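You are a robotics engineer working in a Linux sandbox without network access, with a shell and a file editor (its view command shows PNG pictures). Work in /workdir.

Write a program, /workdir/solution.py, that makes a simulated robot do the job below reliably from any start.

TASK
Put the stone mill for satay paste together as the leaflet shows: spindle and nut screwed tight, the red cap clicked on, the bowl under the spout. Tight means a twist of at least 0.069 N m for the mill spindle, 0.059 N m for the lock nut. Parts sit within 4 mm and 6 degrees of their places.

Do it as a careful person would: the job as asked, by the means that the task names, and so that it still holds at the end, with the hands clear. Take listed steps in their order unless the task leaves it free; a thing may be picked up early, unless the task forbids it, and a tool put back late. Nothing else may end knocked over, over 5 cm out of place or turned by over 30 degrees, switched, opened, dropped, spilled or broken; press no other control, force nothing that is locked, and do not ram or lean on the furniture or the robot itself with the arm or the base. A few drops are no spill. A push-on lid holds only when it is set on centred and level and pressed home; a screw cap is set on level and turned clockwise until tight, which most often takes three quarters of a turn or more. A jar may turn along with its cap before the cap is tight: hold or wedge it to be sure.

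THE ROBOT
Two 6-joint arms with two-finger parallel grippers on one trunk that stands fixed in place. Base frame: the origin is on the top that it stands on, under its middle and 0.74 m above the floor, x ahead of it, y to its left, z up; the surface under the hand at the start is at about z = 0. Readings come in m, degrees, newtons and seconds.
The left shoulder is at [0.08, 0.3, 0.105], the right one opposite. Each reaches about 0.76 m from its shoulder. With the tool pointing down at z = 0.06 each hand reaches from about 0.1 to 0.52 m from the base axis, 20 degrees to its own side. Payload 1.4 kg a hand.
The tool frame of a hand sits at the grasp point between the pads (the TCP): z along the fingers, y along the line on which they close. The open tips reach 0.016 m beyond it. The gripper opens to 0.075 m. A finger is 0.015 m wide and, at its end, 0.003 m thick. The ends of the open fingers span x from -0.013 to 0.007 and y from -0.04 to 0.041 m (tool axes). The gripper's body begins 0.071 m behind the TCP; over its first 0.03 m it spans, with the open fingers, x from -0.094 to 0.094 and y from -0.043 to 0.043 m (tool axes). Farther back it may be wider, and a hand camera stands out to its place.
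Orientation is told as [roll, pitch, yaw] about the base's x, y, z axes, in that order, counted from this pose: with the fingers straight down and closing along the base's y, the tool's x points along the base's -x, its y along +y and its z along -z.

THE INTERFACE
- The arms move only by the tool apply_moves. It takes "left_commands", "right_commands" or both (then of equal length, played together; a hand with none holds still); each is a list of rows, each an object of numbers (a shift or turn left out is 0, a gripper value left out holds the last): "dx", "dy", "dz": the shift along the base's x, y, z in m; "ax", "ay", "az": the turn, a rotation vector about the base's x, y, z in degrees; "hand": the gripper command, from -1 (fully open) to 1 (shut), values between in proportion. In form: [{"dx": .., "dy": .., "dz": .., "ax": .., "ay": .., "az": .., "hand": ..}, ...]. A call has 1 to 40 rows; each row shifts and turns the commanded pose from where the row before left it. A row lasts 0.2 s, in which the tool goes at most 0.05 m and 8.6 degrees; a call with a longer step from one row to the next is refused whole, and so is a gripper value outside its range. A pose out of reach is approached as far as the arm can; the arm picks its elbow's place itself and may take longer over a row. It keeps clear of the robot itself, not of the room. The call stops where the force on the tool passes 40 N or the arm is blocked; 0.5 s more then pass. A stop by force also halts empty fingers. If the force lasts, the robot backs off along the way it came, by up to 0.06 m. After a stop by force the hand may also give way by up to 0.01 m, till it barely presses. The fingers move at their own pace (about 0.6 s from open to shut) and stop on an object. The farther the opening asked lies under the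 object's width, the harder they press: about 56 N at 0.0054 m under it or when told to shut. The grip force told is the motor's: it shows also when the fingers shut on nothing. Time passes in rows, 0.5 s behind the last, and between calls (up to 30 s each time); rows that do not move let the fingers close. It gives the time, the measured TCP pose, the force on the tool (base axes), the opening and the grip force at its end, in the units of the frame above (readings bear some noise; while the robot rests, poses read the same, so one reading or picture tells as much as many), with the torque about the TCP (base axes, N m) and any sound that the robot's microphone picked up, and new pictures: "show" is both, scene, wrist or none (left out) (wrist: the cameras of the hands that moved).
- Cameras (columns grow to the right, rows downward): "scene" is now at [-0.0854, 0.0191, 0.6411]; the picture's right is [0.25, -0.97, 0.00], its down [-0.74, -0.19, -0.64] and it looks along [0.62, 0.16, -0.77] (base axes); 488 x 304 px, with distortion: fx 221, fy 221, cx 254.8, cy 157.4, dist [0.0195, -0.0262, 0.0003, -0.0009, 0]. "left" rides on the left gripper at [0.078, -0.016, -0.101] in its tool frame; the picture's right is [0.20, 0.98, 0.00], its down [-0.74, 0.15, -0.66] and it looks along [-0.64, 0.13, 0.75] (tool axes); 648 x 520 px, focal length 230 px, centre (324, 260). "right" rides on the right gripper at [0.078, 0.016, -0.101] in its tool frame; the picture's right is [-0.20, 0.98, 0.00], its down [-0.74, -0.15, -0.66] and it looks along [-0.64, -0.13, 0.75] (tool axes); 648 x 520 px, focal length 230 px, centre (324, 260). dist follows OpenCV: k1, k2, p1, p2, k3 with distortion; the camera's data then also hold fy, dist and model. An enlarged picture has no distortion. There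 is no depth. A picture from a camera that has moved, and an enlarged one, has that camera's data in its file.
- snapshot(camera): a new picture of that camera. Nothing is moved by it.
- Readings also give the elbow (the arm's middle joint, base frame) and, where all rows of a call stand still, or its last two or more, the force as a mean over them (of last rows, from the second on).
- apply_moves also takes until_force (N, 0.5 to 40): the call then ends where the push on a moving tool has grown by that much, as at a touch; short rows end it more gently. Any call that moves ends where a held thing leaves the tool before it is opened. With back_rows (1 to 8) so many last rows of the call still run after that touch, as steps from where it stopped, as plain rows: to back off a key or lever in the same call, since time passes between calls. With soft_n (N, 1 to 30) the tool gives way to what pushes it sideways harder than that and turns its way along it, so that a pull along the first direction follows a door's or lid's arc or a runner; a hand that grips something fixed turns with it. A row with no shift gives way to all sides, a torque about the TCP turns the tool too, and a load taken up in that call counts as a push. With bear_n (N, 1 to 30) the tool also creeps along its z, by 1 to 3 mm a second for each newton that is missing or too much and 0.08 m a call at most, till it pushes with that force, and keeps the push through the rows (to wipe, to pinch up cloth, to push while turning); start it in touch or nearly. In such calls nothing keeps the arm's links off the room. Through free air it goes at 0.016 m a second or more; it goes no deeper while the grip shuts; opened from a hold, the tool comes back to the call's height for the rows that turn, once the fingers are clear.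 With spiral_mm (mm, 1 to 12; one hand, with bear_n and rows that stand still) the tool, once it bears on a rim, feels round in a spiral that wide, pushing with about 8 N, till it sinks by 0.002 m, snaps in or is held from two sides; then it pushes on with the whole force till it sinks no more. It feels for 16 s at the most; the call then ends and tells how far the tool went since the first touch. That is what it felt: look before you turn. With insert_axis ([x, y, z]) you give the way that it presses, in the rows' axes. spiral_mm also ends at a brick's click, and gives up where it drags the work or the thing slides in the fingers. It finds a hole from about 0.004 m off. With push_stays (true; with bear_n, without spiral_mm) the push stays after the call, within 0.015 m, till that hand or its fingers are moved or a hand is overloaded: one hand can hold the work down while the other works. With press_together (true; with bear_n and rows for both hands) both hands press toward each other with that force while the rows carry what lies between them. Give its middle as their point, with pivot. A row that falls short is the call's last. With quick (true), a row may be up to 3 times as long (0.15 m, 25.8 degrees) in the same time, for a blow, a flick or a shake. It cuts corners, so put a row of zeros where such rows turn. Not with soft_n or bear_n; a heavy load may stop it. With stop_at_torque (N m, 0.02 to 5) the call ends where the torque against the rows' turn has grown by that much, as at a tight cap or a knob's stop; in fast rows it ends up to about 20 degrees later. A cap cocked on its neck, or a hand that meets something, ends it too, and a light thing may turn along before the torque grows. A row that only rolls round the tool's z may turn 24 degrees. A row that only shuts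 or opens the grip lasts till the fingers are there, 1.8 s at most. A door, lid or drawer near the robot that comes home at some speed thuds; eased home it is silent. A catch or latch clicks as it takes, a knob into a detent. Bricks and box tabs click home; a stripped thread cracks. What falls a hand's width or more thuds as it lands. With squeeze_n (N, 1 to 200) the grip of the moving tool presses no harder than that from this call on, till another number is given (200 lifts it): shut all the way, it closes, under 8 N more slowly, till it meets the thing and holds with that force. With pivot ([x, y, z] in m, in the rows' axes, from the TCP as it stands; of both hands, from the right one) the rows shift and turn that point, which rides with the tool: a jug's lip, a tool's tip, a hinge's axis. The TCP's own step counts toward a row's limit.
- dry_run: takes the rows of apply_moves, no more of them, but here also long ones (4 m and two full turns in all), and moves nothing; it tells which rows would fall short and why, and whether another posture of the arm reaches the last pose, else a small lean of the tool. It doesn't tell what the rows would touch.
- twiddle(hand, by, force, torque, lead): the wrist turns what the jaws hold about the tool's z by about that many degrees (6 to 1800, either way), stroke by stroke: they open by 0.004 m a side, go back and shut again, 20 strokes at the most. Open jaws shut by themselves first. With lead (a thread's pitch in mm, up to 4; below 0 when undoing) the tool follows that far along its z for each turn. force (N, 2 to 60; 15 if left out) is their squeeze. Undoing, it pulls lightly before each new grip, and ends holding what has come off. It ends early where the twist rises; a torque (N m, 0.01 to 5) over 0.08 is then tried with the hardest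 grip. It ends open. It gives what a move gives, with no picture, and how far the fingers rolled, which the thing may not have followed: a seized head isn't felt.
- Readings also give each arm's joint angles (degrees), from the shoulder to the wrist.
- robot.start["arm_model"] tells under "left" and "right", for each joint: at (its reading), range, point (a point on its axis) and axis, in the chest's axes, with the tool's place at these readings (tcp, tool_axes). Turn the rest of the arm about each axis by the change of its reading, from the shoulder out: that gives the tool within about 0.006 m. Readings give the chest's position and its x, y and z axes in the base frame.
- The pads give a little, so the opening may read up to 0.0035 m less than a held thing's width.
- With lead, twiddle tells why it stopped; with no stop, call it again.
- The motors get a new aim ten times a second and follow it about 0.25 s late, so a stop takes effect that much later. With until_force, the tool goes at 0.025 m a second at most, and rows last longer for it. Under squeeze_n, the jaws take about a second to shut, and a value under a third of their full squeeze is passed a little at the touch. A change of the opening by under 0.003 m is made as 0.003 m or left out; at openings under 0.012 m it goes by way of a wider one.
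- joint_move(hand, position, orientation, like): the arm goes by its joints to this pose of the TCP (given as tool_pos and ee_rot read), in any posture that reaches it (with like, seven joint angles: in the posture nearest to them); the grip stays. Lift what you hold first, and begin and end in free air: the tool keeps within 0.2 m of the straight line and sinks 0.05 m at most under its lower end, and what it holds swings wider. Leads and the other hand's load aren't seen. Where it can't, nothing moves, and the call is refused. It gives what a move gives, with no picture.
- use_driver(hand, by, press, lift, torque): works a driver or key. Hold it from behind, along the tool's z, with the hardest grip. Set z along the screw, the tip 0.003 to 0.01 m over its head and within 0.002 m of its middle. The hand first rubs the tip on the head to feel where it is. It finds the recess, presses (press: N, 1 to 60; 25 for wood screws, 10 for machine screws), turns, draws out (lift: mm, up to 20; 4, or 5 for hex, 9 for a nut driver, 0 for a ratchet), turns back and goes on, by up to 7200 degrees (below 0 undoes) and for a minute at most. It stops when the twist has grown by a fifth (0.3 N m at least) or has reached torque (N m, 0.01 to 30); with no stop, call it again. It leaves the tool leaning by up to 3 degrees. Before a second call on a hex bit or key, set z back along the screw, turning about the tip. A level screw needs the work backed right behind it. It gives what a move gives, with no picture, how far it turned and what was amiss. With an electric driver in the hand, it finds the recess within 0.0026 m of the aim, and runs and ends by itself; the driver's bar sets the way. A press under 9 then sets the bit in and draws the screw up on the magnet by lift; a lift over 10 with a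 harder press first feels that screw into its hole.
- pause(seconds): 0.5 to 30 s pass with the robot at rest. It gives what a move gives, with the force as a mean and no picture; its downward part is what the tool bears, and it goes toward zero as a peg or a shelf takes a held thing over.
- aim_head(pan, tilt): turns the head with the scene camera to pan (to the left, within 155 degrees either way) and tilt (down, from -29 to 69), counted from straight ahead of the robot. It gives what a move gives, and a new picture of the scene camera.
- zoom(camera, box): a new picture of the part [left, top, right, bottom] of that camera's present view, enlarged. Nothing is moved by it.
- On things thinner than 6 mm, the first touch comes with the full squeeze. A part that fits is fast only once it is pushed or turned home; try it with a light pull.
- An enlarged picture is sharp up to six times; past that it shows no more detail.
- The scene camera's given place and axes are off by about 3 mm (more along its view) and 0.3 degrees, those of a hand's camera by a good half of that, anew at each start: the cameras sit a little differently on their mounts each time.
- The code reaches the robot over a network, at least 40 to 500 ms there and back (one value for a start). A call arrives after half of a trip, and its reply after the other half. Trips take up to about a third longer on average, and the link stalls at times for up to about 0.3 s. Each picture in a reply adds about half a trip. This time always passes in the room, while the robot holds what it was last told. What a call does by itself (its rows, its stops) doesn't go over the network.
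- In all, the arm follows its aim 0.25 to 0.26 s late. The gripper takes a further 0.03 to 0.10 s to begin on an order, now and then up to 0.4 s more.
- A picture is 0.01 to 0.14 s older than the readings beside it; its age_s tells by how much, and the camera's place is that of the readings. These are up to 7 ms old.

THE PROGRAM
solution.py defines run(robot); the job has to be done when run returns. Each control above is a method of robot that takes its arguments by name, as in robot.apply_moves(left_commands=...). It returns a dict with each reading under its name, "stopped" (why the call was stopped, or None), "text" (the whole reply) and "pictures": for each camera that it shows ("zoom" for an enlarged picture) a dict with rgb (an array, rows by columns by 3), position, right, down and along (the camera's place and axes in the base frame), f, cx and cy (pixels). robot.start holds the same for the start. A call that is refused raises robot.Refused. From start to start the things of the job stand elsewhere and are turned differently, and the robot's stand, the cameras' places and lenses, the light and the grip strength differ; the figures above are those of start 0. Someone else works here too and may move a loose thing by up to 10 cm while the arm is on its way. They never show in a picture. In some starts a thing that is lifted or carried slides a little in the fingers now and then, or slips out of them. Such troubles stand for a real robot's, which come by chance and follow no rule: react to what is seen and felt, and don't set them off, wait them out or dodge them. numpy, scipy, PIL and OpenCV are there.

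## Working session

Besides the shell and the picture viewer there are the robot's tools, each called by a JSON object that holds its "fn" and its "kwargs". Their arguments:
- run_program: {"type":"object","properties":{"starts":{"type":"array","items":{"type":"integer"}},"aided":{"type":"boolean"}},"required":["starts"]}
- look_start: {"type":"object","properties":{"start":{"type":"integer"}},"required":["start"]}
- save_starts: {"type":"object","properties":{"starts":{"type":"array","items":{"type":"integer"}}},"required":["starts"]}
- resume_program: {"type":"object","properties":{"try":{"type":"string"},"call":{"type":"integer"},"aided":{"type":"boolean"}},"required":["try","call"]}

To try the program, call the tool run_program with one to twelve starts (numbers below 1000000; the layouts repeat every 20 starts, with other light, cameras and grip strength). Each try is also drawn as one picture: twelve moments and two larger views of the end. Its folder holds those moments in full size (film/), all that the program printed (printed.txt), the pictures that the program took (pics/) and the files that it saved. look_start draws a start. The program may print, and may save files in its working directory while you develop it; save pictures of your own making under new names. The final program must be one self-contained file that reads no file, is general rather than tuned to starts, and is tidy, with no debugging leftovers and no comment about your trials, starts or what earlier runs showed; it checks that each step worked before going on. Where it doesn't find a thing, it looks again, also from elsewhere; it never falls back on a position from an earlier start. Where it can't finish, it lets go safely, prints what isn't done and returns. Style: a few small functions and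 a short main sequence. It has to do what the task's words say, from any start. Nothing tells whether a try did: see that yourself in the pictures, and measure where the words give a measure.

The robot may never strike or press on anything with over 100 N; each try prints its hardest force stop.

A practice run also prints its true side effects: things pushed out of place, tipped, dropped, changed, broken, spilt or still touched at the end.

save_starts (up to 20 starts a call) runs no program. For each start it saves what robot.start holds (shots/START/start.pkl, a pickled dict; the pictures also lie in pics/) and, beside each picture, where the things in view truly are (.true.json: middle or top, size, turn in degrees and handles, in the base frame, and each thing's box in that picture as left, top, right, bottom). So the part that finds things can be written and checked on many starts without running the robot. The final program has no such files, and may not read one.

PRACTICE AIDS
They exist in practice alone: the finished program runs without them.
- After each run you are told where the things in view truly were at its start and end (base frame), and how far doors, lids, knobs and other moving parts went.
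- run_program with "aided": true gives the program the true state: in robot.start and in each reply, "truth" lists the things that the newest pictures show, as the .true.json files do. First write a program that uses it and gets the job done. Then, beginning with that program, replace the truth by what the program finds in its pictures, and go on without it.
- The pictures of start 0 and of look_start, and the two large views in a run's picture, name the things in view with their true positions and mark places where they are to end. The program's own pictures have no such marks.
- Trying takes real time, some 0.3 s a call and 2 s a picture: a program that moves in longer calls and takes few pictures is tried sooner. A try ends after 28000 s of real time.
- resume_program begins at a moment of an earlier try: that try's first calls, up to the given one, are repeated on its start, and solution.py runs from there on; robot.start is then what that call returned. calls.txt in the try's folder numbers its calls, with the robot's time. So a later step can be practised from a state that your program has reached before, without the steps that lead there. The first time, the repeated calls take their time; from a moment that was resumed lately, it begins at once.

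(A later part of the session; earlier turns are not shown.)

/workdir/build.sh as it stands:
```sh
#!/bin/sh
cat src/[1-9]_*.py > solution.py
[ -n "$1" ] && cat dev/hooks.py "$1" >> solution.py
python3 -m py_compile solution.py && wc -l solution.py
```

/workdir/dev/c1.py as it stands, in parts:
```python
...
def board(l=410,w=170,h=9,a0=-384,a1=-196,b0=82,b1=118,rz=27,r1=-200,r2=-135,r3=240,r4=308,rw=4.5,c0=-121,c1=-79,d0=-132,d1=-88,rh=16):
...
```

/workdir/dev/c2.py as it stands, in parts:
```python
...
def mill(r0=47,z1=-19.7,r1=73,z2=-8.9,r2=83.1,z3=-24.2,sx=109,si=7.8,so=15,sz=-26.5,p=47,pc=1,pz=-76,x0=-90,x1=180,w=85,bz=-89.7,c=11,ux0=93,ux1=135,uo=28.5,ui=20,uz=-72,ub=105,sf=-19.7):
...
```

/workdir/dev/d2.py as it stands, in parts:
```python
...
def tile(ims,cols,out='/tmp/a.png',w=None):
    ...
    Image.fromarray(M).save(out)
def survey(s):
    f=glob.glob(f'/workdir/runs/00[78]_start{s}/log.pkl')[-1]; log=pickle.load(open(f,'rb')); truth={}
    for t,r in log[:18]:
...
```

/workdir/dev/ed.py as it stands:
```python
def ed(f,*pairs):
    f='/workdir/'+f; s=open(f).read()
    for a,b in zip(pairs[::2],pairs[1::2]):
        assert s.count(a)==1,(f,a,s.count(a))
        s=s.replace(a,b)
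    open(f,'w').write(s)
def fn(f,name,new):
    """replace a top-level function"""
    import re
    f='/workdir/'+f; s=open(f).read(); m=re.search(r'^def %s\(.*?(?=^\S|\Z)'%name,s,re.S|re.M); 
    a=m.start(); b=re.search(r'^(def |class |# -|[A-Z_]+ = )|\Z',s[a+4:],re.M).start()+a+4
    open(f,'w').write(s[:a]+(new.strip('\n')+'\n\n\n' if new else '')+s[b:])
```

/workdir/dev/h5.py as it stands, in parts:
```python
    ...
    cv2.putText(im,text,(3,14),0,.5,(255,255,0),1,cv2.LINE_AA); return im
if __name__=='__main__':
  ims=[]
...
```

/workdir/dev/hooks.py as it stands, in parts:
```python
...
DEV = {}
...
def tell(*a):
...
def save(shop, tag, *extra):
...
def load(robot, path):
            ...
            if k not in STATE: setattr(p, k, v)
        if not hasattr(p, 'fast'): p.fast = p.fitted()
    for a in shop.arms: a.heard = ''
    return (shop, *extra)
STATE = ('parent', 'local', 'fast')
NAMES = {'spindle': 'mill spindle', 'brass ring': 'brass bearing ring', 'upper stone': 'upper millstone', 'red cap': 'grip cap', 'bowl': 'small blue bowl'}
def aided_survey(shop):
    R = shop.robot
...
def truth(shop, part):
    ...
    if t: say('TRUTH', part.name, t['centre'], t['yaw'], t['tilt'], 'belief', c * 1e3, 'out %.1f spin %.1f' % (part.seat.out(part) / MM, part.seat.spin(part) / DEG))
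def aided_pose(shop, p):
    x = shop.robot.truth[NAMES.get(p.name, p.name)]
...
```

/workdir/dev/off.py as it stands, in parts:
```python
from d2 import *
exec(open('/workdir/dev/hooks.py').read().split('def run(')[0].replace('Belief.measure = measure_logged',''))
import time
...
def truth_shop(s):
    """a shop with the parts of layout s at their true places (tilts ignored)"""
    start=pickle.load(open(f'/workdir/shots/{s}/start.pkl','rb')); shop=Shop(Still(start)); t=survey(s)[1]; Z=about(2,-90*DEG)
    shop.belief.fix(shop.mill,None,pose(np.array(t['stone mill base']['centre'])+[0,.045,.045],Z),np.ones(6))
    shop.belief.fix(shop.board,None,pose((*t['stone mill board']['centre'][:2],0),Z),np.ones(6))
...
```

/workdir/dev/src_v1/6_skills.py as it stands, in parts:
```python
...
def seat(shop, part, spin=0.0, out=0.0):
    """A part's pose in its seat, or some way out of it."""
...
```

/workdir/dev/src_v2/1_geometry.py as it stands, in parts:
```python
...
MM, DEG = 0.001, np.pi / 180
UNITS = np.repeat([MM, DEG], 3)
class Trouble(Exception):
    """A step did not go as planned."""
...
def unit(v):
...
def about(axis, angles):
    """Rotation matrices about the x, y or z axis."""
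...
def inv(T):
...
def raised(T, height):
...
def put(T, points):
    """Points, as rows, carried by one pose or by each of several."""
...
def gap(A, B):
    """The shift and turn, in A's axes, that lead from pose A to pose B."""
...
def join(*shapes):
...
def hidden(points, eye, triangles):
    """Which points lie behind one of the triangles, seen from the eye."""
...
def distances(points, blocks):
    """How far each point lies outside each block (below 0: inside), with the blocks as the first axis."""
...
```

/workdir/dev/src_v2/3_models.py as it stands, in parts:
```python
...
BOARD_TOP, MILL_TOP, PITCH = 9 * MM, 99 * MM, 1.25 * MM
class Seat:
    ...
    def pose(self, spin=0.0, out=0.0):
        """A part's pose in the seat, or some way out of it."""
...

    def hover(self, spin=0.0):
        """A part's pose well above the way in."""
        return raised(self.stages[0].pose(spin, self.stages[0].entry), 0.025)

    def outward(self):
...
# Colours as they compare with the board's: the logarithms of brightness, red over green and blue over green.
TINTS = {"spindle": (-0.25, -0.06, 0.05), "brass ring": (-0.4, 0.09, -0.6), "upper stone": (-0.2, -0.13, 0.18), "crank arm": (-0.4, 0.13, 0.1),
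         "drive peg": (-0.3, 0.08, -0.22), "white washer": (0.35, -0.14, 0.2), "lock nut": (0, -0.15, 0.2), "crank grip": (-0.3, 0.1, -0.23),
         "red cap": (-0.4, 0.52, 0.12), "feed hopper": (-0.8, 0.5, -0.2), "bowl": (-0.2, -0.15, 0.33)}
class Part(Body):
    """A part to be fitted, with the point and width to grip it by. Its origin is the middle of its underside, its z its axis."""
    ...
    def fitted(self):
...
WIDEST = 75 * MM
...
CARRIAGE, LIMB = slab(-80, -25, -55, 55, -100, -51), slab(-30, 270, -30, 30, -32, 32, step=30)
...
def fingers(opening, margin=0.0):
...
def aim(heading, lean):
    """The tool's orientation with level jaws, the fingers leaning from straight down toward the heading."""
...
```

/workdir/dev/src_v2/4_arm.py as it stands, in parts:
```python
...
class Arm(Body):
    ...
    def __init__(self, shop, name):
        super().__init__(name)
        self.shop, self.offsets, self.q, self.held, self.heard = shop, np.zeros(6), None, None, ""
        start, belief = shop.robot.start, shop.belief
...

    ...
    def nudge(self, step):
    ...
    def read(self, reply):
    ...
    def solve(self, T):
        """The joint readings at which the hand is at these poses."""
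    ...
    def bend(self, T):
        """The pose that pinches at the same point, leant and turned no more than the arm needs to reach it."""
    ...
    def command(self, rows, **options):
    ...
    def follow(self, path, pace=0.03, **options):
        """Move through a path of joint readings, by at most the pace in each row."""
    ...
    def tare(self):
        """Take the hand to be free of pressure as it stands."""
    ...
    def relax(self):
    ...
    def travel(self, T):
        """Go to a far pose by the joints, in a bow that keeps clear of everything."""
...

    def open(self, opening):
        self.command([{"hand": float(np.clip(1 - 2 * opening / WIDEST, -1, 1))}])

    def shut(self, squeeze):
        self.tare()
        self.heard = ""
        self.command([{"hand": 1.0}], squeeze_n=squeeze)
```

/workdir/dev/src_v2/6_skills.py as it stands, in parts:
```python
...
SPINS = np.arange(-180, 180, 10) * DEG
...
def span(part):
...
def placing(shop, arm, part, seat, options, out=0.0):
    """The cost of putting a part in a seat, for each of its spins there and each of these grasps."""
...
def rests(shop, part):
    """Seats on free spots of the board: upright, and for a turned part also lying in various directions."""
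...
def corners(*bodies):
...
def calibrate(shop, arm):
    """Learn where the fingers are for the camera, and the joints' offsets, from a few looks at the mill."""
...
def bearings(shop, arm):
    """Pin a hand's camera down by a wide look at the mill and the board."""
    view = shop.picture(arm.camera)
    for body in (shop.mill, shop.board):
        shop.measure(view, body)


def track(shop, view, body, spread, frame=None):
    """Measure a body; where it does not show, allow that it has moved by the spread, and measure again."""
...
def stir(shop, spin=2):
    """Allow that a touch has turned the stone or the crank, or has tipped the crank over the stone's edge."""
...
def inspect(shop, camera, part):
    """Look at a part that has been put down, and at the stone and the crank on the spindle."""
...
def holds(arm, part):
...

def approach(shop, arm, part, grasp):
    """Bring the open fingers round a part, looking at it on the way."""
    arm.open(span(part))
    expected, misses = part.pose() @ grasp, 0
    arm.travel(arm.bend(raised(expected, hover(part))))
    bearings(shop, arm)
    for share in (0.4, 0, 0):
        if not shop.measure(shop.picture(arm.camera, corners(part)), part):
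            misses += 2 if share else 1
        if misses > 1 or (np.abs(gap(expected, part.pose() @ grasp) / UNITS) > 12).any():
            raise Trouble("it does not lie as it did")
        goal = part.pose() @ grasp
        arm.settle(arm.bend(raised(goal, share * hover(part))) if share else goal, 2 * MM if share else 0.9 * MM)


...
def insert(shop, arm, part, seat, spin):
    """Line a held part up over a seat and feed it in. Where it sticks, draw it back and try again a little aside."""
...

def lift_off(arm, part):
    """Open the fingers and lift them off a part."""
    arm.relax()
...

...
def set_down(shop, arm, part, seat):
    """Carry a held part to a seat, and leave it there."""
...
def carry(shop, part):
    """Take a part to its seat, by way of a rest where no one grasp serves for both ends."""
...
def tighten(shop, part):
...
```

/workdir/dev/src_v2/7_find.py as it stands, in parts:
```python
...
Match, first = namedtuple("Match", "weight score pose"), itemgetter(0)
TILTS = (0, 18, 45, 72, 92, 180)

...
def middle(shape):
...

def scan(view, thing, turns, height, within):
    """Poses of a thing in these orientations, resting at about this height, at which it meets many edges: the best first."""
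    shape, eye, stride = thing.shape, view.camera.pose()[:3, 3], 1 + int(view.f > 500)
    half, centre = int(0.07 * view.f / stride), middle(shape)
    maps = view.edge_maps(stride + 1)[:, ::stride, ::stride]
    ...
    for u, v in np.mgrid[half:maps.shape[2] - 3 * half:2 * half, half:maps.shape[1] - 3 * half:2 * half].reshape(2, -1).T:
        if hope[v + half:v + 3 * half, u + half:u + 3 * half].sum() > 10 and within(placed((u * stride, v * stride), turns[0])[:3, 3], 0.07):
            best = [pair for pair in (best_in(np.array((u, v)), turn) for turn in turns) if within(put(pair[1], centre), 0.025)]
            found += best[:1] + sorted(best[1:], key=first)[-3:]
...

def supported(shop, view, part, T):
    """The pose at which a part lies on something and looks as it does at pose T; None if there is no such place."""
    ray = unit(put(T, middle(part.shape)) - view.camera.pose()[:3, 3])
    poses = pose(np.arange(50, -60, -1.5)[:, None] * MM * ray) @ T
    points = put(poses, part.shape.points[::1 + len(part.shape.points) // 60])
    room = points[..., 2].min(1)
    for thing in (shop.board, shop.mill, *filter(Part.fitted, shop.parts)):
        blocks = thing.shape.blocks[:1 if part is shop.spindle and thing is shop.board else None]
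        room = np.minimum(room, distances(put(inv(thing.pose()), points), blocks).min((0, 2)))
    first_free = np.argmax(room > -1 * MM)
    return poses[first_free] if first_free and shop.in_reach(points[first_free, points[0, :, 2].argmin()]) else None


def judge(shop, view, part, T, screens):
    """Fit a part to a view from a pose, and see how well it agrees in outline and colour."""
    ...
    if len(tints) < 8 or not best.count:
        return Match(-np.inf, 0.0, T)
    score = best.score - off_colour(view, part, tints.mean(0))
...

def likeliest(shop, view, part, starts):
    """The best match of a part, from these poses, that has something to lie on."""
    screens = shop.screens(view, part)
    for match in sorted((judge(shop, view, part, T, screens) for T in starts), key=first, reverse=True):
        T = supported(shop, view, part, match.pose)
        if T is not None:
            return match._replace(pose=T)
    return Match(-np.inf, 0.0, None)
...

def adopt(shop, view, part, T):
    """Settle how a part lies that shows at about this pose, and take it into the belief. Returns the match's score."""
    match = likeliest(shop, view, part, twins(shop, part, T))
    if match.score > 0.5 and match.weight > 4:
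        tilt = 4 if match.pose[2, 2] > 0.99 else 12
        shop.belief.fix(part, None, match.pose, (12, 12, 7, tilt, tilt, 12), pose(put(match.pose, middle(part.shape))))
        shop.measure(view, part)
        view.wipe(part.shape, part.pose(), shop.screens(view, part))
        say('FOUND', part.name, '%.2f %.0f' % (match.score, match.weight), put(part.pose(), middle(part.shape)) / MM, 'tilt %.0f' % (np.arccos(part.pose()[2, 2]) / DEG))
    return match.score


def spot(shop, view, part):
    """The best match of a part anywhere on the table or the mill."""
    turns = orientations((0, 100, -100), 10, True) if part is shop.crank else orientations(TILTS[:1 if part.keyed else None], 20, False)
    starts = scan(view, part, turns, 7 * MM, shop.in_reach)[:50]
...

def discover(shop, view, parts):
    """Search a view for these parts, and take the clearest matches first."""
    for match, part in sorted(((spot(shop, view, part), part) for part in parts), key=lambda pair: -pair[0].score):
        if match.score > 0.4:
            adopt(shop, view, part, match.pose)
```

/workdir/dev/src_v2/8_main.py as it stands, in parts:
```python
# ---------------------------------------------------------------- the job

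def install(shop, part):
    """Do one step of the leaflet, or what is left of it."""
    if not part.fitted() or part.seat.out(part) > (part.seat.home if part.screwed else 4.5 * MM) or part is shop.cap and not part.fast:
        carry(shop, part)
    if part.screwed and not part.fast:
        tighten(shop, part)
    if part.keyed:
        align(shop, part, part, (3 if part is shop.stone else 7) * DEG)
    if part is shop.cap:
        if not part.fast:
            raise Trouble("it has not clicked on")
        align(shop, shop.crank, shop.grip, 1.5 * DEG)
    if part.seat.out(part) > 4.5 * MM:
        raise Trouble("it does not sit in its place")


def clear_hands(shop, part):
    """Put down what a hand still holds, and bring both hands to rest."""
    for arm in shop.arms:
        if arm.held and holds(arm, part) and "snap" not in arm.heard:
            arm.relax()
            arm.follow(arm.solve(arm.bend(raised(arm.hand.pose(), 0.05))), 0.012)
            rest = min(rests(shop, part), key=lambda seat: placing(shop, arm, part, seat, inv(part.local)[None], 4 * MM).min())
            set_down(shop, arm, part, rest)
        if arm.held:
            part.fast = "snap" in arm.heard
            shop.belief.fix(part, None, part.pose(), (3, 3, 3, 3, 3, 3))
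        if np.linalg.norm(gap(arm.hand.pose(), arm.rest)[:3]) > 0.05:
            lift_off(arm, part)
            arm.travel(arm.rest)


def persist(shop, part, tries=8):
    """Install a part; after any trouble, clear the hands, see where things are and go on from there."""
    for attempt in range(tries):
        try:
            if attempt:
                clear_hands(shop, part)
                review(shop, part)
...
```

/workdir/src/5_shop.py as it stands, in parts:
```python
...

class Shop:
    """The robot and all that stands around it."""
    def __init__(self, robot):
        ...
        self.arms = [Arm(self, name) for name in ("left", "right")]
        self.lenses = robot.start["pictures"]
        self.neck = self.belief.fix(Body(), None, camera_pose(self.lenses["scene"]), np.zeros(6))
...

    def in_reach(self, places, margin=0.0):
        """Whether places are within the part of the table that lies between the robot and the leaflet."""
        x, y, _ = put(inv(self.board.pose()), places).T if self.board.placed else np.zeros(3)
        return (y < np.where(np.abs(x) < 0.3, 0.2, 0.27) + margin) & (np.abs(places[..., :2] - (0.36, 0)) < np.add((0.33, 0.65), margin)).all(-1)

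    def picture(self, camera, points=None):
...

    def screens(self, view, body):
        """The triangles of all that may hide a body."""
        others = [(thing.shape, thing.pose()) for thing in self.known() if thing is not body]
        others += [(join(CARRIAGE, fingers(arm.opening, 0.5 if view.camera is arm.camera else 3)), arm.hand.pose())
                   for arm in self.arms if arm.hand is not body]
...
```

View /tmp/a.png

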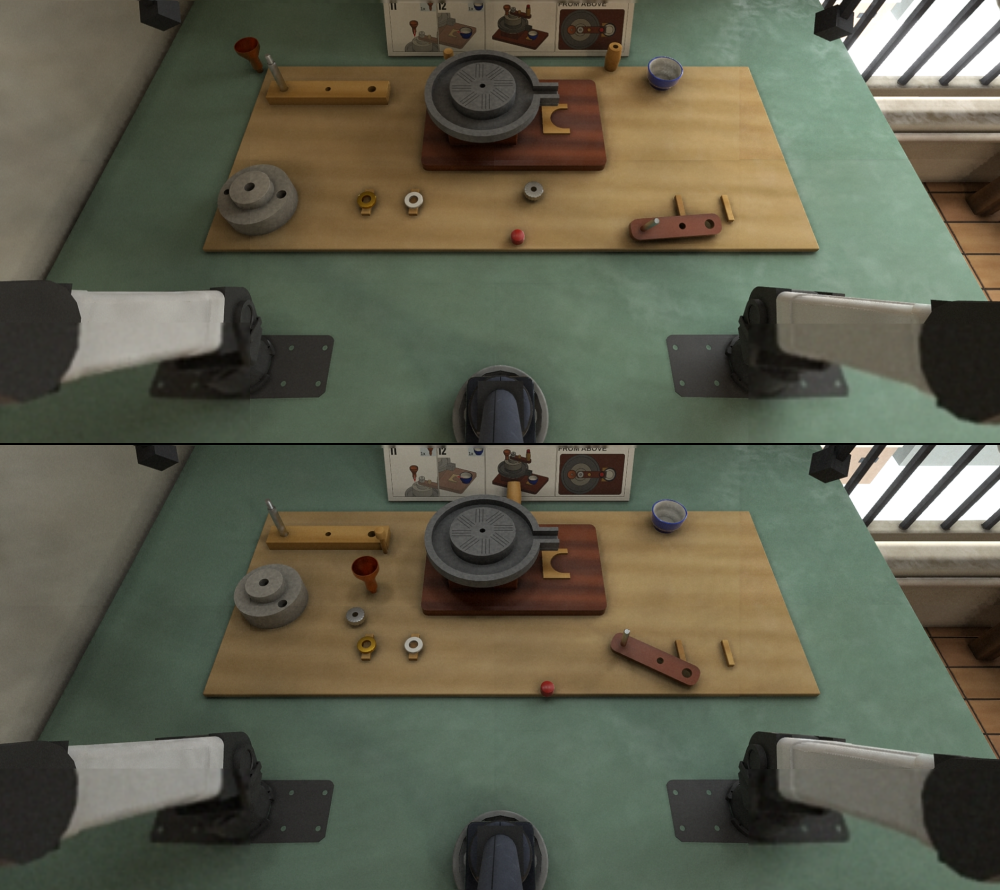

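```bash
cd /workdir; python3 - <<'E'
import sys; sys.path.insert(0,'dev')
from ed import *
ed('src/3_models.py',
'''    def hover(self, spin=0.0):
        """A part's pose well above the way in."""
        return raised(self.stages[0].pose(spin, self.stages[0].entry), 0.025)
''','''    def hover(self, spin=0.0, height=0.025):
        """A part's pose above the way in."""
        return raised(self.stages[0].pose(spin, self.stages[0].entry), height)

    def way_in(self, count):
        return np.linspace(self.hover(0, 0), self.pose(), count)

    def miss(self, poses):
        """How far poses of a part lie from the way in."""
        return np.linalg.norm(poses[..., None, :3, 3] - self.way_in(50)[:, :3, 3], axis=-1).min(-1) + (poses[..., 2, 2] < 0.95)
''')
ed('src/4_arm.py',
'self.shop, self.offsets, self.q, self.held, self.heard = shop, np.zeros(6), None, None, ""',
'self.shop, self.offsets, self.q, self.held, self.heard, self.pinching = shop, np.zeros(6), None, None, "", False',
'''    def open(self, opening):
''','''    def open(self, opening):
        self.pinching = False
''',
'''        self.heard = ""
        self.command([{"hand": 1.0}], squeeze_n=squeeze)
''','''        self.heard, self.pinching = "", True
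        self.command([{"hand": 1.0}], squeeze_n=squeeze)

    def lift_off(self, height):
        """Let go, and lift the fingers straight up."""
        if self.pinching:
            self.relax()
            self.open(self.opening + 0.0135)
        self.held = None
        self.follow([self.solve(self.bend(T)) for T in raised(self.hand.pose(), np.linspace(0, height, 6)[1:])], 0.012)
''')
ed('src/5_shop.py',
'''    def in_reach(self, places, margin=0.0):
        """Whether places are within the part of the table that lies between the robot and the leaflet."""
        x, y, _ = put(inv(self.board.pose()), places).T if self.board.placed else np.zeros(3)
        return (y < np.where(np.abs(x) < 0.3, 0.2, 0.27) + margin) & (np.abs(places[..., :2] - (0.36, 0)) < np.add((0.33, 0.65), margin)).all(-1)
''','''    def due(self, part):
        """Whether all that comes before a part is fitted."""
        return all(map(Part.fitted, self.parts[:self.parts.index(part)]))

    def room(self, points, part=None):
        """How far points lie from all that a part could rest on. The spindle goes into the rack on the board."""
        room = points[..., 2]
        for thing in (self.board, self.mill, *filter(Part.fitted, self.parts)):
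            blocks = thing.shape.blocks[:1 if part is self.spindle and thing is self.board else None]
            room = np.minimum(room, distances(put(inv(thing.pose()), points), blocks).min(0))
        return room

    def in_reach(self, places):
        """Whether places are within the part of the table that lies between the robot and the leaflet."""
        x, y, _ = put(inv(self.board.pose()), places).T
        return (y < np.where(np.abs(x) < 0.3, 0.2, 0.27)) & (np.abs(places[..., :2] - (0.36, 0)) < (0.33, 0.65)).all(-1)

    def ground(self):
        """Spots on all the surfaces within reach."""
        spots = np.concatenate([TABLE + (0, 0, z) for z in np.arange(0.002, 0.2, 0.008)])
        return spots[(self.room(spots) > 0) & (self.room(spots - (0, 0, 0.008)) <= 0) & self.in_reach(spots)]

    def turn_head(self, pan):
        picture = self.robot.aim_head(pan=pan, tilt=55)["pictures"]["scene"]
        self.neck.local = camera_pose(picture)
        return View(picture, self.head)

    def panorama(self):
        """A sharp view of the whole table."""
        lens = self.lenses["scene"]
        boxes = [lens["f"] * np.array([(u, v), (u + 0.5, v + 0.31)]) + (lens["cx"], lens["cy"])
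                 for v in (-0.36, -0.065, 0.23) for u in (-0.97, -0.49, -0.01, 0.47)]
        tiles = [self.robot.zoom(camera="scene", box=box.ravel().astype(int).tolist())["pictures"]["zoom"] for box in boxes]
        return View(mosaic(self.robot.snapshot(camera="scene")["pictures"]["scene"], tiles), self.head)
''',
'''class Shop:''','''TABLE = np.mgrid[0.04:0.69:0.02, -0.64:0.65:0.02, 0:1].reshape(3, -1).T


class Shop:''',
'''    def screens(self, view, body):
        """The triangles of all that may hide a body."""
        others = [(thing.shape, thing.pose()) for thing in self.known() if thing is not body]
''','''    def screens(self, view, body):
        """The triangles of all that may hide a body."""
        others = [(thing.shape, thing.pose()) for thing in self.known() if thing is not body]
''')
fn('src/6_skills.py','lift_off','')
ed('src/6_skills.py','''    lift_off(arm, part)
    stir(shop, 3)''','''    arm.lift_off(hover(part))
    stir(shop, 3)''',
'''    """Pin a hand's camera down by a wide look at the mill and the board."""
    view = shop.picture(arm.camera)
    for body in (shop.mill, shop.board):
        shop.measure(view, body)
''','''    """Pin a hand's camera down by a wide look at the mill and the board."""
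    view = shop.picture(arm.camera)
    for body in (shop.mill, shop.board):
        shop.measure(view, body)
    return view
''')
s=open('src/7_find.py').read()
a=s.index('def scan('); b=s.index('    half, centre =')
s=s[:a]+'''def near(spots, place, reach):
    return np.linalg.norm(spots[:, :2] - place[:2], axis=1) < reach


def scan(view, thing, turns, spots):
    """Poses of a thing in these orientations, resting about these spots, at which it meets many edges: the best first."""
    shape, eye, stride, height = thing.shape, view.camera.pose()[:3, 3], 1 + int(view.f > 500), np.median(spots[:, 2])
'''+s[b:]
s=s.replace('within(placed((u * stride, v * stride), turns[0])[:3, 3], 0.07)','near(spots, put(placed((u * stride, v * stride), turns[0]), centre), 0.08).any()')
s=s.replace('within(put(pair[1], centre), 0.025)','near(spots, put(pair[1], centre), 0.03).any()')
open('src/7_find.py','w').write(s)
fn('src/7_find.py','supported','''
def supported(shop, view, part, T):
    """The pose at which a part is in its seat or lies on something, and looks as it does at pose T; None if there is no such place."""
    ray = unit(put(T, middle(part.shape)) - view.camera.pose()[:3, 3])
    poses = pose(np.arange(50, -60, -1.5)[:, None] * MM * ray) @ T
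    misses = part.seat.miss(poses)
    if shop.due(part) and misses.min() < 3 * MM:
        return poses[misses.argmin()]
    points = put(poses, part.shape.points[::1 + len(part.shape.points) // 60])
    first_free = np.argmax(shop.room(points, part).min(1) > -1 * MM)
    return poses[first_free] if first_free and shop.in_reach(points[first_free, points[0, :, 2].argmin()]) else None
''')
fn('src/7_find.py','adopt','''
def adopt(shop, view, part, T):
    """Settle how a part lies that shows at about this pose. If it matches well, take it into the belief."""
    match = likeliest(shop, view, part, twins(shop, part, T))
    say('MATCH', view.camera.name, part.name, '%.2f %.0f' % (match.score, match.weight))
    if match.score < 0.5 or match.weight < 4:
        return False
    tilt = 4 if match.pose[2, 2] > 0.99 else 12
    host = part.seat.host if shop.due(part) and part.seat.miss(match.pose) < 3 * MM else None
    shop.belief.fix(part, host, match.pose, (*[2 if host else 12] * 2, 7, tilt, tilt, 12), pose(put(match.pose, middle(part.shape))))
    shop.measure(view, part)
    view.wipe(part.shape, part.pose(), shop.screens(view, part))
    say('FOUND', part.name, '%.2f %.0f' % (match.score, match.weight), put(part.pose(), middle(part.shape)) / MM, 'tilt %.0f' % (np.arccos(part.pose()[2, 2]) / DEG), host and 'in seat')
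    return True
''')
fn('src/7_find.py','spot','''
def spot(shop, view, part, spots):
    """The best match of a part about these spots, or in its seat."""
    turns = orientations((0, 100, -100), 10, True) if part is shop.crank else orientations(TILTS[:1 if part.keyed else None], 20, False)
    levels = spots[:, 2] // 0.06
    starts = [T for level in set(levels) for T in scan(view, part, turns, spots[levels == level])[:8 if level else 50]]
    if shop.due(part):
        starts += [T @ pose(turn=turn) for T in part.seat.way_in(3 if part.keyed else 16) for turn in about(2, SPINS[::1 if part.keyed else 99])]
    return likeliest(shop, view, part, starts)
''')
fn('src/7_find.py','discover','''
def discover(shop, view, parts):
    """Search a view for these parts, and take the clearest matches first."""
    spots = shop.ground()
    for match, part in sorted(((spot(shop, view, part, spots), part) for part in parts), key=lambda pair: -pair[0].score):
        if match.score > 0.4:
            adopt(shop, view, part, match.pose)


def clean(shop, view):
    """Make a view ready for a search: wipe the edges of all that is known."""
    for thing in shop.known():
        view.wipe(thing.shape, thing.pose(), shop.screens(view, thing))
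    return view


def balance(shop, view):
    """Note how the board's wood looks to a camera."""
    T, points = shop.board.pose(), np.mgrid[-0.38:0.38:40j, -0.15:0.15:16j, BOARD_TOP:1:1j].reshape(3, -1).T
    tints = view.tints(T, points[~hidden(put(T, points), view.camera.pose()[:3, 3], np.concatenate(shop.screens(view, shop.board)))])
    view.camera.wood = np.median(tints, 0) if len(tints) > 20 else shop.head.wood


def find_mill(shop):
    """See that the mill is about where it was, or else turn the head till it shows."""
    def there():
        return track(shop, shop.picture(shop.head, corners(shop.mill)), shop.mill, (8, 8, 0, 0, 0, 5))

    if shop.mill.placed and there():
        return
    doubt = np.diag((10, 10, 0.3, 0.05, 0.05, 5) * UNITS) ** 2
    for pan in (0, 25, -25):
        view = shop.turn_head(pan)
        starts = scan(view, shop.mill, orientations([0], 6, True), TABLE + (0, 0, BOARD_TOP))[:30]
        for best in sorted((fit(view, MILL, T, T, doubt) for T in starts), key=lambda f: -f.score)[:2]:
            shop.belief.fix(shop.mill, None, best.pose, (6, 6, 0.3, 0.05, 0.05, 3))
            say('MILL', '%.2f' % best.score, best.pose[:3, 3] / MM)
            if there():
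                return
    raise Trouble("the mill is nowhere to be seen")


def survey(shop):
    """Look over the whole table with the head, and find the mill, its board and all loose parts afresh."""
    loose = [part for part in shop.parts if not part.fitted()]
    for part in loose:
        part.forget()
    find_mill(shop)
    view = shop.panorama()
    if not shop.board.placed:
        shop.belief.fix(shop.board, None, shop.mill.pose() @ pose((0.04, -0.04, -MILL_TOP)), (15, 15, 0.3, 0.05, 0.05, 3))
    if not shop.measure(view, shop.board):
        shop.board.forget()
        raise Trouble("the board is not under the mill")
    shop.measure(view, shop.mill)
    balance(shop, view)
    discover(shop, clean(shop, view), loose)
    return view


def lookout(shop, part, spots):
    """Bring a hand's camera to where it sees most of these spots, from another side than the head. Tell which it sees."""
    heading, lean, back = shop.random.uniform((-np.pi, -35 * DEG, 0.11), (np.pi, 35 * DEG, 0.15), (400, 3)).T
    spots, choices = spots + (0, 0, 0.008), [(0, None, None, np.zeros(len(spots), bool))]
    hands = pose(shop.random.choice(spots, len(back)), aim(heading, lean)) @ pose(np.outer(back, (0, 0, -1)))
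    screens = np.concatenate([put(thing.pose(), thing.shape.triangles) for thing in shop.known() if thing is not part])
    for arm in shop.arms:
        cost = shop.awkwardness(arm, hands, WIDEST, 0.01)
        for k in np.flatnonzero(cost < 0.8)[:40]:
            camera = hands[k] @ arm.camera.local
            rays = spots - camera[:3, 3]
            seen = (unit(rays) @ camera[:3, 2] > 0.72) & (np.linalg.norm(rays, axis=1) < 0.33) & (unit(rays)[:, 2] < -0.5)
            seen[seen] = ~hidden(spots[seen], camera[:3, 3], np.r_[screens, put(hands[k], join(CARRIAGE, fingers(arm.opening, 4)).triangles)])
            parallax = np.linalg.norm(np.cross(unit(rays), unit(spots - shop.head.pose()[:3, 3])), axis=1)
            choices.append(((0.7 + parallax.clip(0, 0.7))[seen].sum() * (1 - 0.3 * cost[k]), arm, hands[k], seen))
    _, arm, hand, seen = max(choices, key=first)
    if arm:
        arm.travel(hand)
    return arm, seen


def search(shop, part, spots, looks):
    """Look over these spots with the hands' cameras till a part shows."""
    while looks and len(spots):
        arm, seen = lookout(shop, part, spots)
        part.forget()
        if not arm:
            break
        view = bearings(shop, arm)
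        balance(shop, view)
        match = spot(shop, clean(shop, view), part, spots[seen])
        say('LOOK', part.name, arm.name, seen.sum(), len(seen), '%.2f %.0f' % (match.score, match.weight))
        if match.score > 0.35:
            adopt(shop, clean(shop, shop.picture(arm.camera, put(match.pose, part.shape.points))), part, match.pose)
        arm.travel(arm.rest)
        if part.placed:
            shop.measure(shop.picture(shop.head, corners(part)), part)
            truth(shop, part)
            return True
        spots, looks = spots[~seen], looks - 1
    return False


def locate(shop, part):
    """See from close by how a part lies: where it was, where the head sees its like, where the head cannot see, or anywhere."""
    def confirmed():
        return part.placed and search(shop, part, spots[near(spots, put(part.pose(), middle(part.shape)), 0.035)], 1)

    spots = shop.ground()
    if confirmed():
        return
    view = survey(shop)
    for _ in range(3):
        if confirmed():
            return
        discover(shop, view, [part])
    part.forget()
    blind = hidden(spots + (0, 0, 0.008), shop.head.pose()[:3, 3], np.concatenate(shop.screens(view, part)))
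    if not (search(shop, part, spots[blind], 5) or search(shop, part, spots, 12)):
        raise Trouble("it is nowhere to be seen")
''')
open('src/8_main.py','w').write('''# ---------------------------------------------------------------- the job

def prepare(shop):
    survey(shop)
    for arm in shop.arms:
        calibrate(shop, arm)


def install(shop, part):
    """Do one step of the leaflet, or what is left of it."""
    if not part.fitted():
        locate(shop, part)
    loose = part.seat.out(part) > (part.seat.home if part.screwed else 4.5 * MM) or part is shop.cap
    if not part.fitted() or loose and not part.fast:
        carry(shop, part)
    if part.screwed and not part.fast:
        tighten(shop, part)
    if part is shop.cap and not part.fast:
        raise Trouble("it has not clicked on")
    if part.keyed:
        align(shop, part, part, (3 if part is shop.stone else 7) * DEG)
    if shop.cap.fast:
        align(shop, shop.crank, shop.grip, 1.5 * DEG)
    if part.seat.out(part) > 4.5 * MM:
        raise Trouble("it does not sit in its place")


def recheck(shop, part):
    """See that a part is still in its seat, and put it back if it is not."""
    if part.fitted() and not inspect(shop, shop.head, part):
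        part.forget()
    install(shop, part)


def clear_hands(shop):
    """Put down what a hand still holds, and bring both hands to rest."""
    for arm in shop.arms:
        part = arm.held
        if part and "snap" in arm.heard:
            part.fast = shop.belief.fix(part, part.seat.host, part.seat.pose(), np.ones(6)).placed
        elif part and holds(arm, part):
            arm.relax()
            arm.follow(arm.solve(arm.bend(raised(arm.hand.pose(), 0.05))), 0.012)
            set_down(shop, arm, part, min(rests(shop, part), key=lambda seat: placing(shop, arm, part, seat, inv(part.local)[None], 4 * MM).min()))
        elif part:
            part.forget()
        if arm.pinching or np.linalg.norm(gap(arm.hand.pose(), arm.rest)[:3]) > 0.05:
            arm.lift_off(0.05)
            arm.travel(arm.rest)


def review(shop, part):
    """After trouble, see where the mill is and how its stone and crank are turned, and trust nothing about the part."""
    find_mill(shop)
    stir(shop, 5)
    inspect(shop, shop.head, shop.mill)
    if not part.fast:
        part.forget()


def persist(shop, step, *part, tries=8):
    """Do a step; after any trouble, clear the hands, look again and go on from there."""
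    for attempt in range(tries):
        try:
            clear_hands(shop)
            if attempt and part:
                review(shop, *part)
            step(shop, *part)
            return True
        except (Trouble, shop.robot.Refused, ValueError) as trouble:
            tell(*(p.name + ":" for p in part), trouble)
            if not isinstance(trouble, Trouble): tell(traceback.format_exc()[-900:])
    return False


def let_go(shop):
    """Give up safely: what a hand holds is lowered till it touches, and left there."""
    for arm in shop.arms:
        if arm.held:
            arm.command([{"dz": -0.008}] * 35, until_force=10)
            arm.tare()
        arm.lift_off(0.08)


def run(robot):
    shop = Shop(robot)
    steps = [(prepare,), *[(install, part) for part in shop.parts], *[(recheck, part) for part in shop.parts if part.name in LOOSE]]
    for done, step in enumerate(steps):
        if not persist(shop, *step):
            let_go(shop)
            print("Not done:", ", ".join(dict.fromkeys(part.name for _, *parts in steps[done:] for part in parts)))
            return
    print("The mill is put together.")
'''.replace('for part in shop.parts if part.name in LOOSE]','for part in (shop.peg, *shop.parts[-2:])]'))
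E
cat > dev/h4.py <<'E'
from off import *
LOG={}
def say(*a):
    if a[0]=='FOUND': LOG[a[1]]=a[2]
    if a[0]=='MILL': LOG['mill']=LOG.get('mill','')+' '+a[1]
import d2; d2.say=say
class Replay:
    def __init__(self,s):
        self.start=pickle.load(open(f'/workdir/shots/{s}/start.pkl','rb')); self.pics,self.t=survey_data(s)
        log=pickle.load(open(glob.glob(f'/workdir/runs/00[78]_start{s}/log.pkl')[-1],'rb')); self.whole=[r for t,r in log if t=='scene'][0]
    def aim_head(self,**k): return self.whole
def setup(s,parts=False):
    R=Replay(s); shop=Shop(R); m=mosaic(R.whole['pictures']['scene'],R.pics)
    for a in shop.arms: a.q=a.solve(a.rest); a.nudge(np.zeros(6))
    shop.panorama=lambda: View(m,shop.head); shop.picture=lambda *a: View(m,shop.head)
    keep=d2.discover
    if not parts: d2.discover=lambda *a: None
    v=d2.survey(shop); d2.discover=keep
    return shop,R.t,v
def report(s,shop,t,t0):
    out=['mill'+LOG.pop('mill'),'e%.0f'%(np.linalg.norm(shop.mill.pose()[:3,3]-t['stone mill base']['centre']-np.array([0,.045,.045]))/MM)]
    for p in shop.parts:
        x=t.get(NAMES.get(p.name,p.name)); n=p.name.split()[-1]
        if p not in shop.known(): out.append(n+':LOST'); continue
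        e=np.linalg.norm(put(p.pose(),middle(p.shape))-x['centre'])/MM if x else -1; tilt=np.arccos(p.pose()[2,2])/DEG
        if p.name in('crank grip','brass ring','white washer'): tilt=min(tilt,180-tilt)
        dy=(np.arctan2(*p.pose()[1::-1,0])/DEG-x['yaw']+180)%360-180 if p.keyed and x else 0
        if e>8 or e<0 or abs(tilt-x['tilt'])>9 or abs(dy)>5 or float(LOG[p.name][:4])<.55: out.append('%s:%s e%.0f t%.0f/%s y%.0f'%(n,LOG[p.name],e,tilt,x and x['tilt'],dy))
    print(s,'%.0fs'%(time.time()-t0),*out,flush=True)
if __name__=='__main__':
  for s in map(int,sys.argv[1:]):
    t0=time.time(); shop,t,v=setup(s,True)
    report(s,shop,t,t0)
E
sed -i 's/^def survey(s):/def survey_data(s):/' dev/d2.py; sed -i 's/survey(s)/survey_data(s)/' dev/off.py; export OMP_NUM_THREADS=1 OPENBLAS_NUM_THREADS=1; python3 dev/h4.py 0 & python3 dev/h4.py 15; wait
```

```text
0 87s mill 0.70 e2 peg:LOST washer:LOST nut:0.78 17 e3 t10/0 y0 grip:0.85 23 e15 t3/0 y0
15 90s mill 0.71 e1
```

```bash
cd /workdir; export OMP_NUM_THREADS=1 OPENBLAS_NUM_THREADS=1; cat > dev/h7.py <<'E'
from h5 import *
ims=[]
for a in sys.argv[1:]:
    s,n=a.split(','); shop,t,v=setup(int(s)); p=[p for p in shop.parts if p.name.endswith(n)][0]
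    x=t[NAMES.get(p.name,p.name)]; px=v.pixels(np.eye(4),np.array([x['centre']]))[0]; g=shop.ground(); print(len(g),np.unique(g[:,2].round(3),return_counts=True))
    turns=orientations(TILTS,20,False); t0=time.time(); S=scan(v,p,turns,g[g[:,2]<.06]); t1=time.time()
    d=[np.linalg.norm(v.pixels(T,middle(p.shape)[None])[0]-px) for T in S]; scr=shop.screens(v,p)
    print(a,len(S),'%.1fs'%(t1-t0),[(i,int(d[i]),int(np.arccos(S[i][2,2])/DEG),'%.2f %.0f'%judge(shop,v,p,S[i],scr)[1::-1]) for i in range(len(S)) if d[i]<14])
    m=spot(shop,v,p,g); print(m.score,m.weight,m.pose[:3,3])
    im=v.rgb.copy(); im[v.open==0]=(0,255,0); u,w=px.astype(int); ims.append(cv2.resize(im[w-60:w+60,u-120:u+60],None,fx=4,fy=4))
tile(ims,2)
E
python3 dev/h7.py 0,washer
```

```text
1929 (array([0.  , 0.01, 0.02, 0.03, 0.03, 0.09, 0.11]), array([1198,  569,    6,   77,   20,   42,   17]))
0,washer 204 5.8s [(1, 2, 0, '0.00 -inf'), (9, 2, 17, '0.99 5'), (10, 2, 18, '0.99 4'), (11, 3, 45, '0.89 9'), (87, 13, 92, '0.66 3'), (89, 13, 92, '0.64 3'), (110, 13, 92, '0.66 4'), (193, 13, 0, '0.00 -inf')]
0.6706688678715342 10.58207263976063 [0.28 0.31 0.01]
```

View /tmp/a.png

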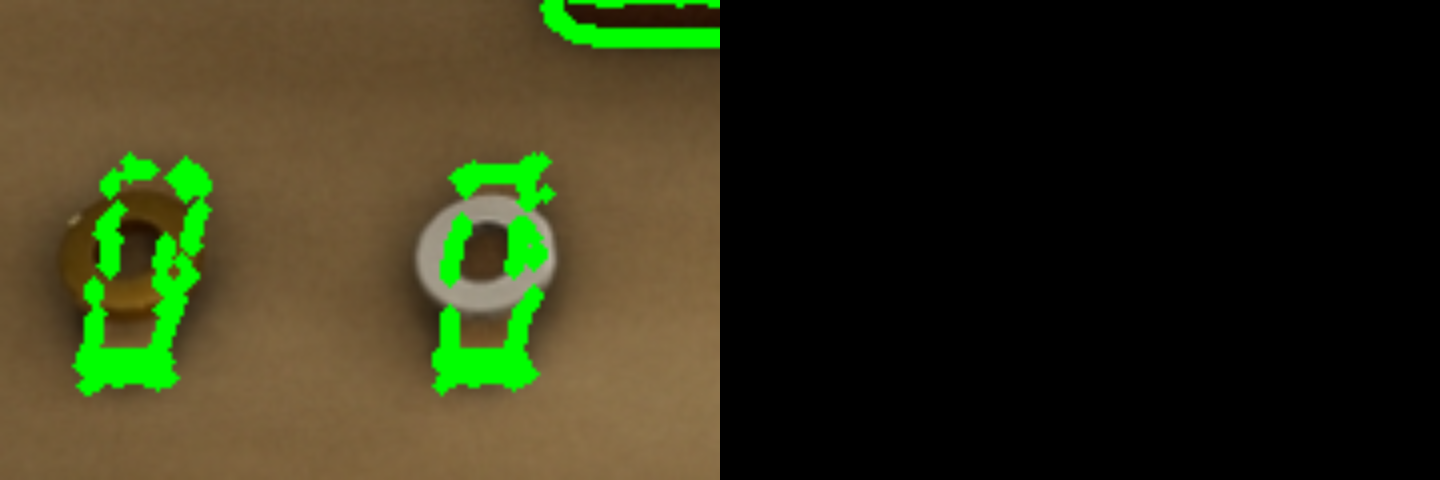

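```bash
cd /workdir; python3 - <<'E'
import sys; sys.path.insert(0,'dev')
from ed import *
fn('src/7_find.py','supported','''
def supported(shop, view, part, T):
    """The pose, if there is one, at which a part is in its seat or lies on something, and looks as it does at pose T."""
    ray = unit(put(T, middle(part.shape)) - view.camera.pose()[:3, 3])
    poses = pose(np.arange(50, -60, -1.5)[:, None] * MM * ray) @ T
    misses = part.seat.miss(poses)
    if shop.due(part) and misses.min() < 3 * MM:
        return [poses[misses.argmin()]]
    points = put(poses, part.shape.points[::1 + len(part.shape.points) // 40])
    first_free = np.argmax(shop.room(points, part).min(1) > -1 * MM)
    return [poses[first_free]] if first_free and shop.in_reach(points[first_free, points[0, :, 2].argmin()]) else []
''')
fn('src/7_find.py','likeliest','''
def likeliest(shop, view, part, starts):
    """The best match of a part from these poses."""
    screens = shop.screens(view, part)
    matches = [judge(shop, view, part, T, screens) for start in starts for T in supported(shop, view, part, start)]
    return max(matches, key=first, default=NO_MATCH)
''')
ed('src/7_find.py','TILTS = (0,','NO_MATCH, TILTS = Match(-np.inf, 0.0, None), (0,','return Match(-np.inf, 0.0, T)','return NO_MATCH',
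'def judge(shop, view,','def judge(view,','judge(shop, view, part, T, screens) for','judge(view, part, T, screens) for')
E
sed -i 's/judge(shop,v/judge(v/' dev/h6.py dev/h7.py
cat > dev/t7.py <<'E'
_install = install
def install(shop, part):
    if not part.fitted() and not hasattr(part, 'saved'): part.saved = 1; save(shop, 'p%d' % shop.parts.index(part))
    _install(shop, part)
def trial(robot): final_run(robot); tell('END', robot.clock, robot.n)
E
python3 - <<'E'
s=open('/workdir/dev/hooks.py').read()
s=s.replace("def run(robot):\n    DEV","final_run = globals().get('run')\ndef run(robot):\n    DEV")
s=s[:s.index('def aided_survey')]+s[s.index("final_run = "):s.index('def aided_pose')]
s=s.replace("if not hasattr(p, 'fast'): p.fast = p.fitted()","pass").replace("STATE = ('parent', 'local', 'fast')","STATE = ('parent', 'local', 'fast', 'placed')")
open('/workdir/dev/hooks.py','w').write(s)
E
tail -22 dev/hooks.py; cat dev/t4.py;  export OMP_NUM_THREADS=1 OPENBLAS_NUM_THREADS=1; python3 dev/h4.py 0 17 3 & python3 dev/h4.py 15 8 7; wait
```

```text
def load(robot, path):
    class U(pickle.Unpickler):
        def persistent_load(self, name): return globals()[name]
    n, shop, extra = U(open(path, 'rb')).load(); shop.robot = robot; DEV['n0'] = n
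    for p, q in zip(shop.parts, kit(shop.mill)):
        for k, v in vars(q).items():
            if k == 'seat':
                for st in v.stages: st.host = {t.name: t for t in [shop.mill, *shop.parts]}[st.host.name]
            if k not in STATE: setattr(p, k, v)
        pass
    for a in shop.arms: a.heard = ''
    return (shop, *extra)
STATE = ('parent', 'local', 'fast', 'placed')
NAMES = {'spindle': 'mill spindle', 'brass ring': 'brass bearing ring', 'upper stone': 'upper millstone', 'red cap': 'grip cap', 'bowl': 'small blue bowl'}
final_run = globals().get('run')
def run(robot):
    DEV['robot'] = robot = Logged(robot)
    try: trial(robot)
    except Exception: tell(traceback.format_exc()[-700:])
def truth(shop, part):
    t = shop.robot.truth.get(NAMES.get(part.name, part.name)); c = put(part.pose(), (.045 * (part.name == 'crank arm'), 0, part.height / 2))
    if t: say('TRUTH', part.name, t['centre'], t['yaw'], t['tilt'], 'belief', c * 1e3, 'out %.1f spin %.1f' % (part.seat.out(part) / MM, part.seat.spin(part) / DEG))
review = aided_review
def trial(robot):
    shop, = load(robot, '/workdir/runs/RUN/state_pFROM.pkl')
    for i, part in enumerate(shop.parts):
        if i < FROM: continue
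        save(shop, 'p%d' % i)
        if not persist(shop, part, 4): return tell('GAVE UP', part.name)
    tell('DONE', robot.clock, robot.n)Traceback (most recent call last):
  File "/workdir/dev/h4.py", line 32, in <module>
    t0=time.time(); shop,t,v=setup(s,True)
                             ~~~~~^^^^^^^^
  File "/workdir/dev/h4.py", line 18, in setup
    v=d2.survey(shop); d2.discover=keep
  File "/workdir/src/7_find.py", line 190, in survey
    discover(shop, clean(shop, view), loose)
    ~~~~~~~~^^^^^^^^^^^^^^^^^^^^^^^^^^^^^^^^
  File "/workdir/src/7_find.py", line 138, in discover
    for match, part in sorted(((spot(shop, view, part, spots), part) for part in parts), key=lambda pair: -pair[0].score):
                       ~~~~~~^^^^^^^^^^^^^^^^^^^^^^^^^^^^^^^^^^^^^^^^^^^^^^^^^^^^^^^^^^^^^^^^^^^^^^^^^^^^^^^^^^^^^^^^^^^^
  File "/workdir/src/7_find.py", line 138, in <genexpr>
    for match, part in sorted(((spot(shop, view, part, spots), part) for part in parts), key=lambda pair: -pair[0].score):
                                ~~~~^^^^^^^^^^^^^^^^^^^^^^^^^
  File "/workdir/src/7_find.py", line 132, in spot
    return likeliest(shop, view, part, starts)
  File "/workdir/src/7_find.py", line 99, in likeliest
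    matches = [judge(view, part, T, screens) for start in starts for T in supported(shop, view, part, start)]
               ~~~~~^^^^^^^^^^^^^^^^^^^^^^^^
  File "/workdir/src/7_find.py", line 84, in judge
    tilt = 0.5 if T[2, 2] > 0.999 and part is not shop.crank else 8
                                                  ^^^^
NameError: name 'shop' is not defined. Did you mean: 'Shop'?
Traceback (most recent call last):
  File "/workdir/dev/h4.py", line 32, in <module>
    t0=time.time(); shop,t,v=setup(s,True)
                             ~~~~~^^^^^^^^
  File "/workdir/dev/h4.py", line 18, in setup
    v=d2.survey(shop); d2.discover=keep
  File "/workdir/src/7_find.py", line 190, in survey
    discover(shop, clean(shop, view), loose)
    ~~~~~~~~^^^^^^^^^^^^^^^^^^^^^^^^^^^^^^^^
  File "/workdir/src/7_find.py", line 138, in discover
    for match, part in sorted(((spot(shop, view, part, spots), part) for part in parts), key=lambda pair: -pair[0].score):
                       ~~~~~~^^^^^^^^^^^^^^^^^^^^^^^^^^^^^^^^^^^^^^^^^^^^^^^^^^^^^^^^^^^^^^^^^^^^^^^^^^^^^^^^^^^^^^^^^^^^
  File "/workdir/src/7_find.py", line 138, in <genexpr>
    for match, part in sorted(((spot(shop, view, part, spots), part) for part in parts), key=lambda pair: -pair[0].score):
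                                ~~~~^^^^^^^^^^^^^^^^^^^^^^^^^
  File "/workdir/src/7_find.py", line 132, in spot
    return likeliest(shop, view, part, starts)
  File "/workdir/src/7_find.py", line 99, in likeliest
    matches = [judge(view, part, T, screens) for start in starts for T in supported(shop, view, part, start)]
               ~~~~~^^^^^^^^^^^^^^^^^^^^^^^^
  File "/workdir/src/7_find.py", line 84, in judge
    tilt = 0.5 if T[2, 2] > 0.999 and part is not shop.crank else 8
                                                  ^^^^
NameError: name 'shop' is not defined. Did you mean: 'Shop'?
```

```bash
cd /workdir; sed -i 's/T\[2, 2\] > 0.999 and part is not shop.crank else 8/T[2, 2] > 0.999 and not part.keyed else 8/' src/7_find.py
cat > dev/t4.py <<'E'
_install = install
def install(shop, part):
    if not part.fitted() and not hasattr(part, 'saved'): part.saved = 1; save(shop, 'p%d' % shop.parts.index(part))
    _install(shop, part)
def trial(robot):
    shop, = load(robot, '/workdir/runs/RUN/state_pFROM.pkl')
    for step in [(install, p) for p in shop.parts[FROM:]] + [(recheck, p) for p in (shop.peg, *shop.parts[-2:])]:
        if not persist(shop, *step, tries=5): return tell('GAVE UP', step[1].name)
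    tell('DONE', robot.clock, robot.n)
E
export OMP_NUM_THREADS=1 OPENBLAS_NUM_THREADS=1; python3 dev/h4.py 0 17 3 & python3 dev/h4.py 15 8 7; wait
```

```text
0 96s mill 0.70 e2 spindle:0.80 19 e9 t0/0 y0 peg:LOST grip:0.85 25 e14 t2/0 y0
15 97s mill 0.71 e1 spindle:0.69 17 e13 t1/0 y0 cap:0.74 14 e9 t2/0 y0
8 86s mill 0.70 e4 peg:0.78 21 e11 t55/84 y0
17 86s mill 0.69 e2 spindle:0.65 15 e15 t0/0 y0 arm:0.82 62 e6 t31/16 y1 grip:LOST
7 84s mill 0.73 e3 washer:0.95 19 e11 t2/0 y0
3 85s mill 0.73 e5 nut:0.78 21 e9 t6/0 y0
```

```bash
cd /workdir; python3 - <<'E'
import sys; sys.path.insert(0,'dev')
from ed import *
fn('src/6_skills.py','approach','''
def approach(shop, arm, part, grasp):
    """Bring the open fingers round a part, looking at it on the way."""
    arm.open(span(part))
    expected = part.pose() @ grasp
    arm.travel(arm.bend(raised(expected, hover(part))))
    bearings(shop, arm)
    for height, must_show in ((0.4 * hover(part), True), (0, True), (0, False)):
        seen = shop.measure(shop.picture(arm.camera, corners(part)), part)
        goal = part.pose() @ grasp
        if must_show and not seen or (np.abs(gap(expected, goal) / UNITS) > 12).any():
            raise Trouble("it does not lie as it did")
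        arm.settle(arm.bend(raised(goal, height)) if height else goal, 2 * MM if height else 0.9 * MM)
''')
E
./build.sh dev/t7.py; python3 -m pyflakes solution.py 2>&1 | head
```

```text
1587 solution.py
python3.13: No module named pyflakes
```

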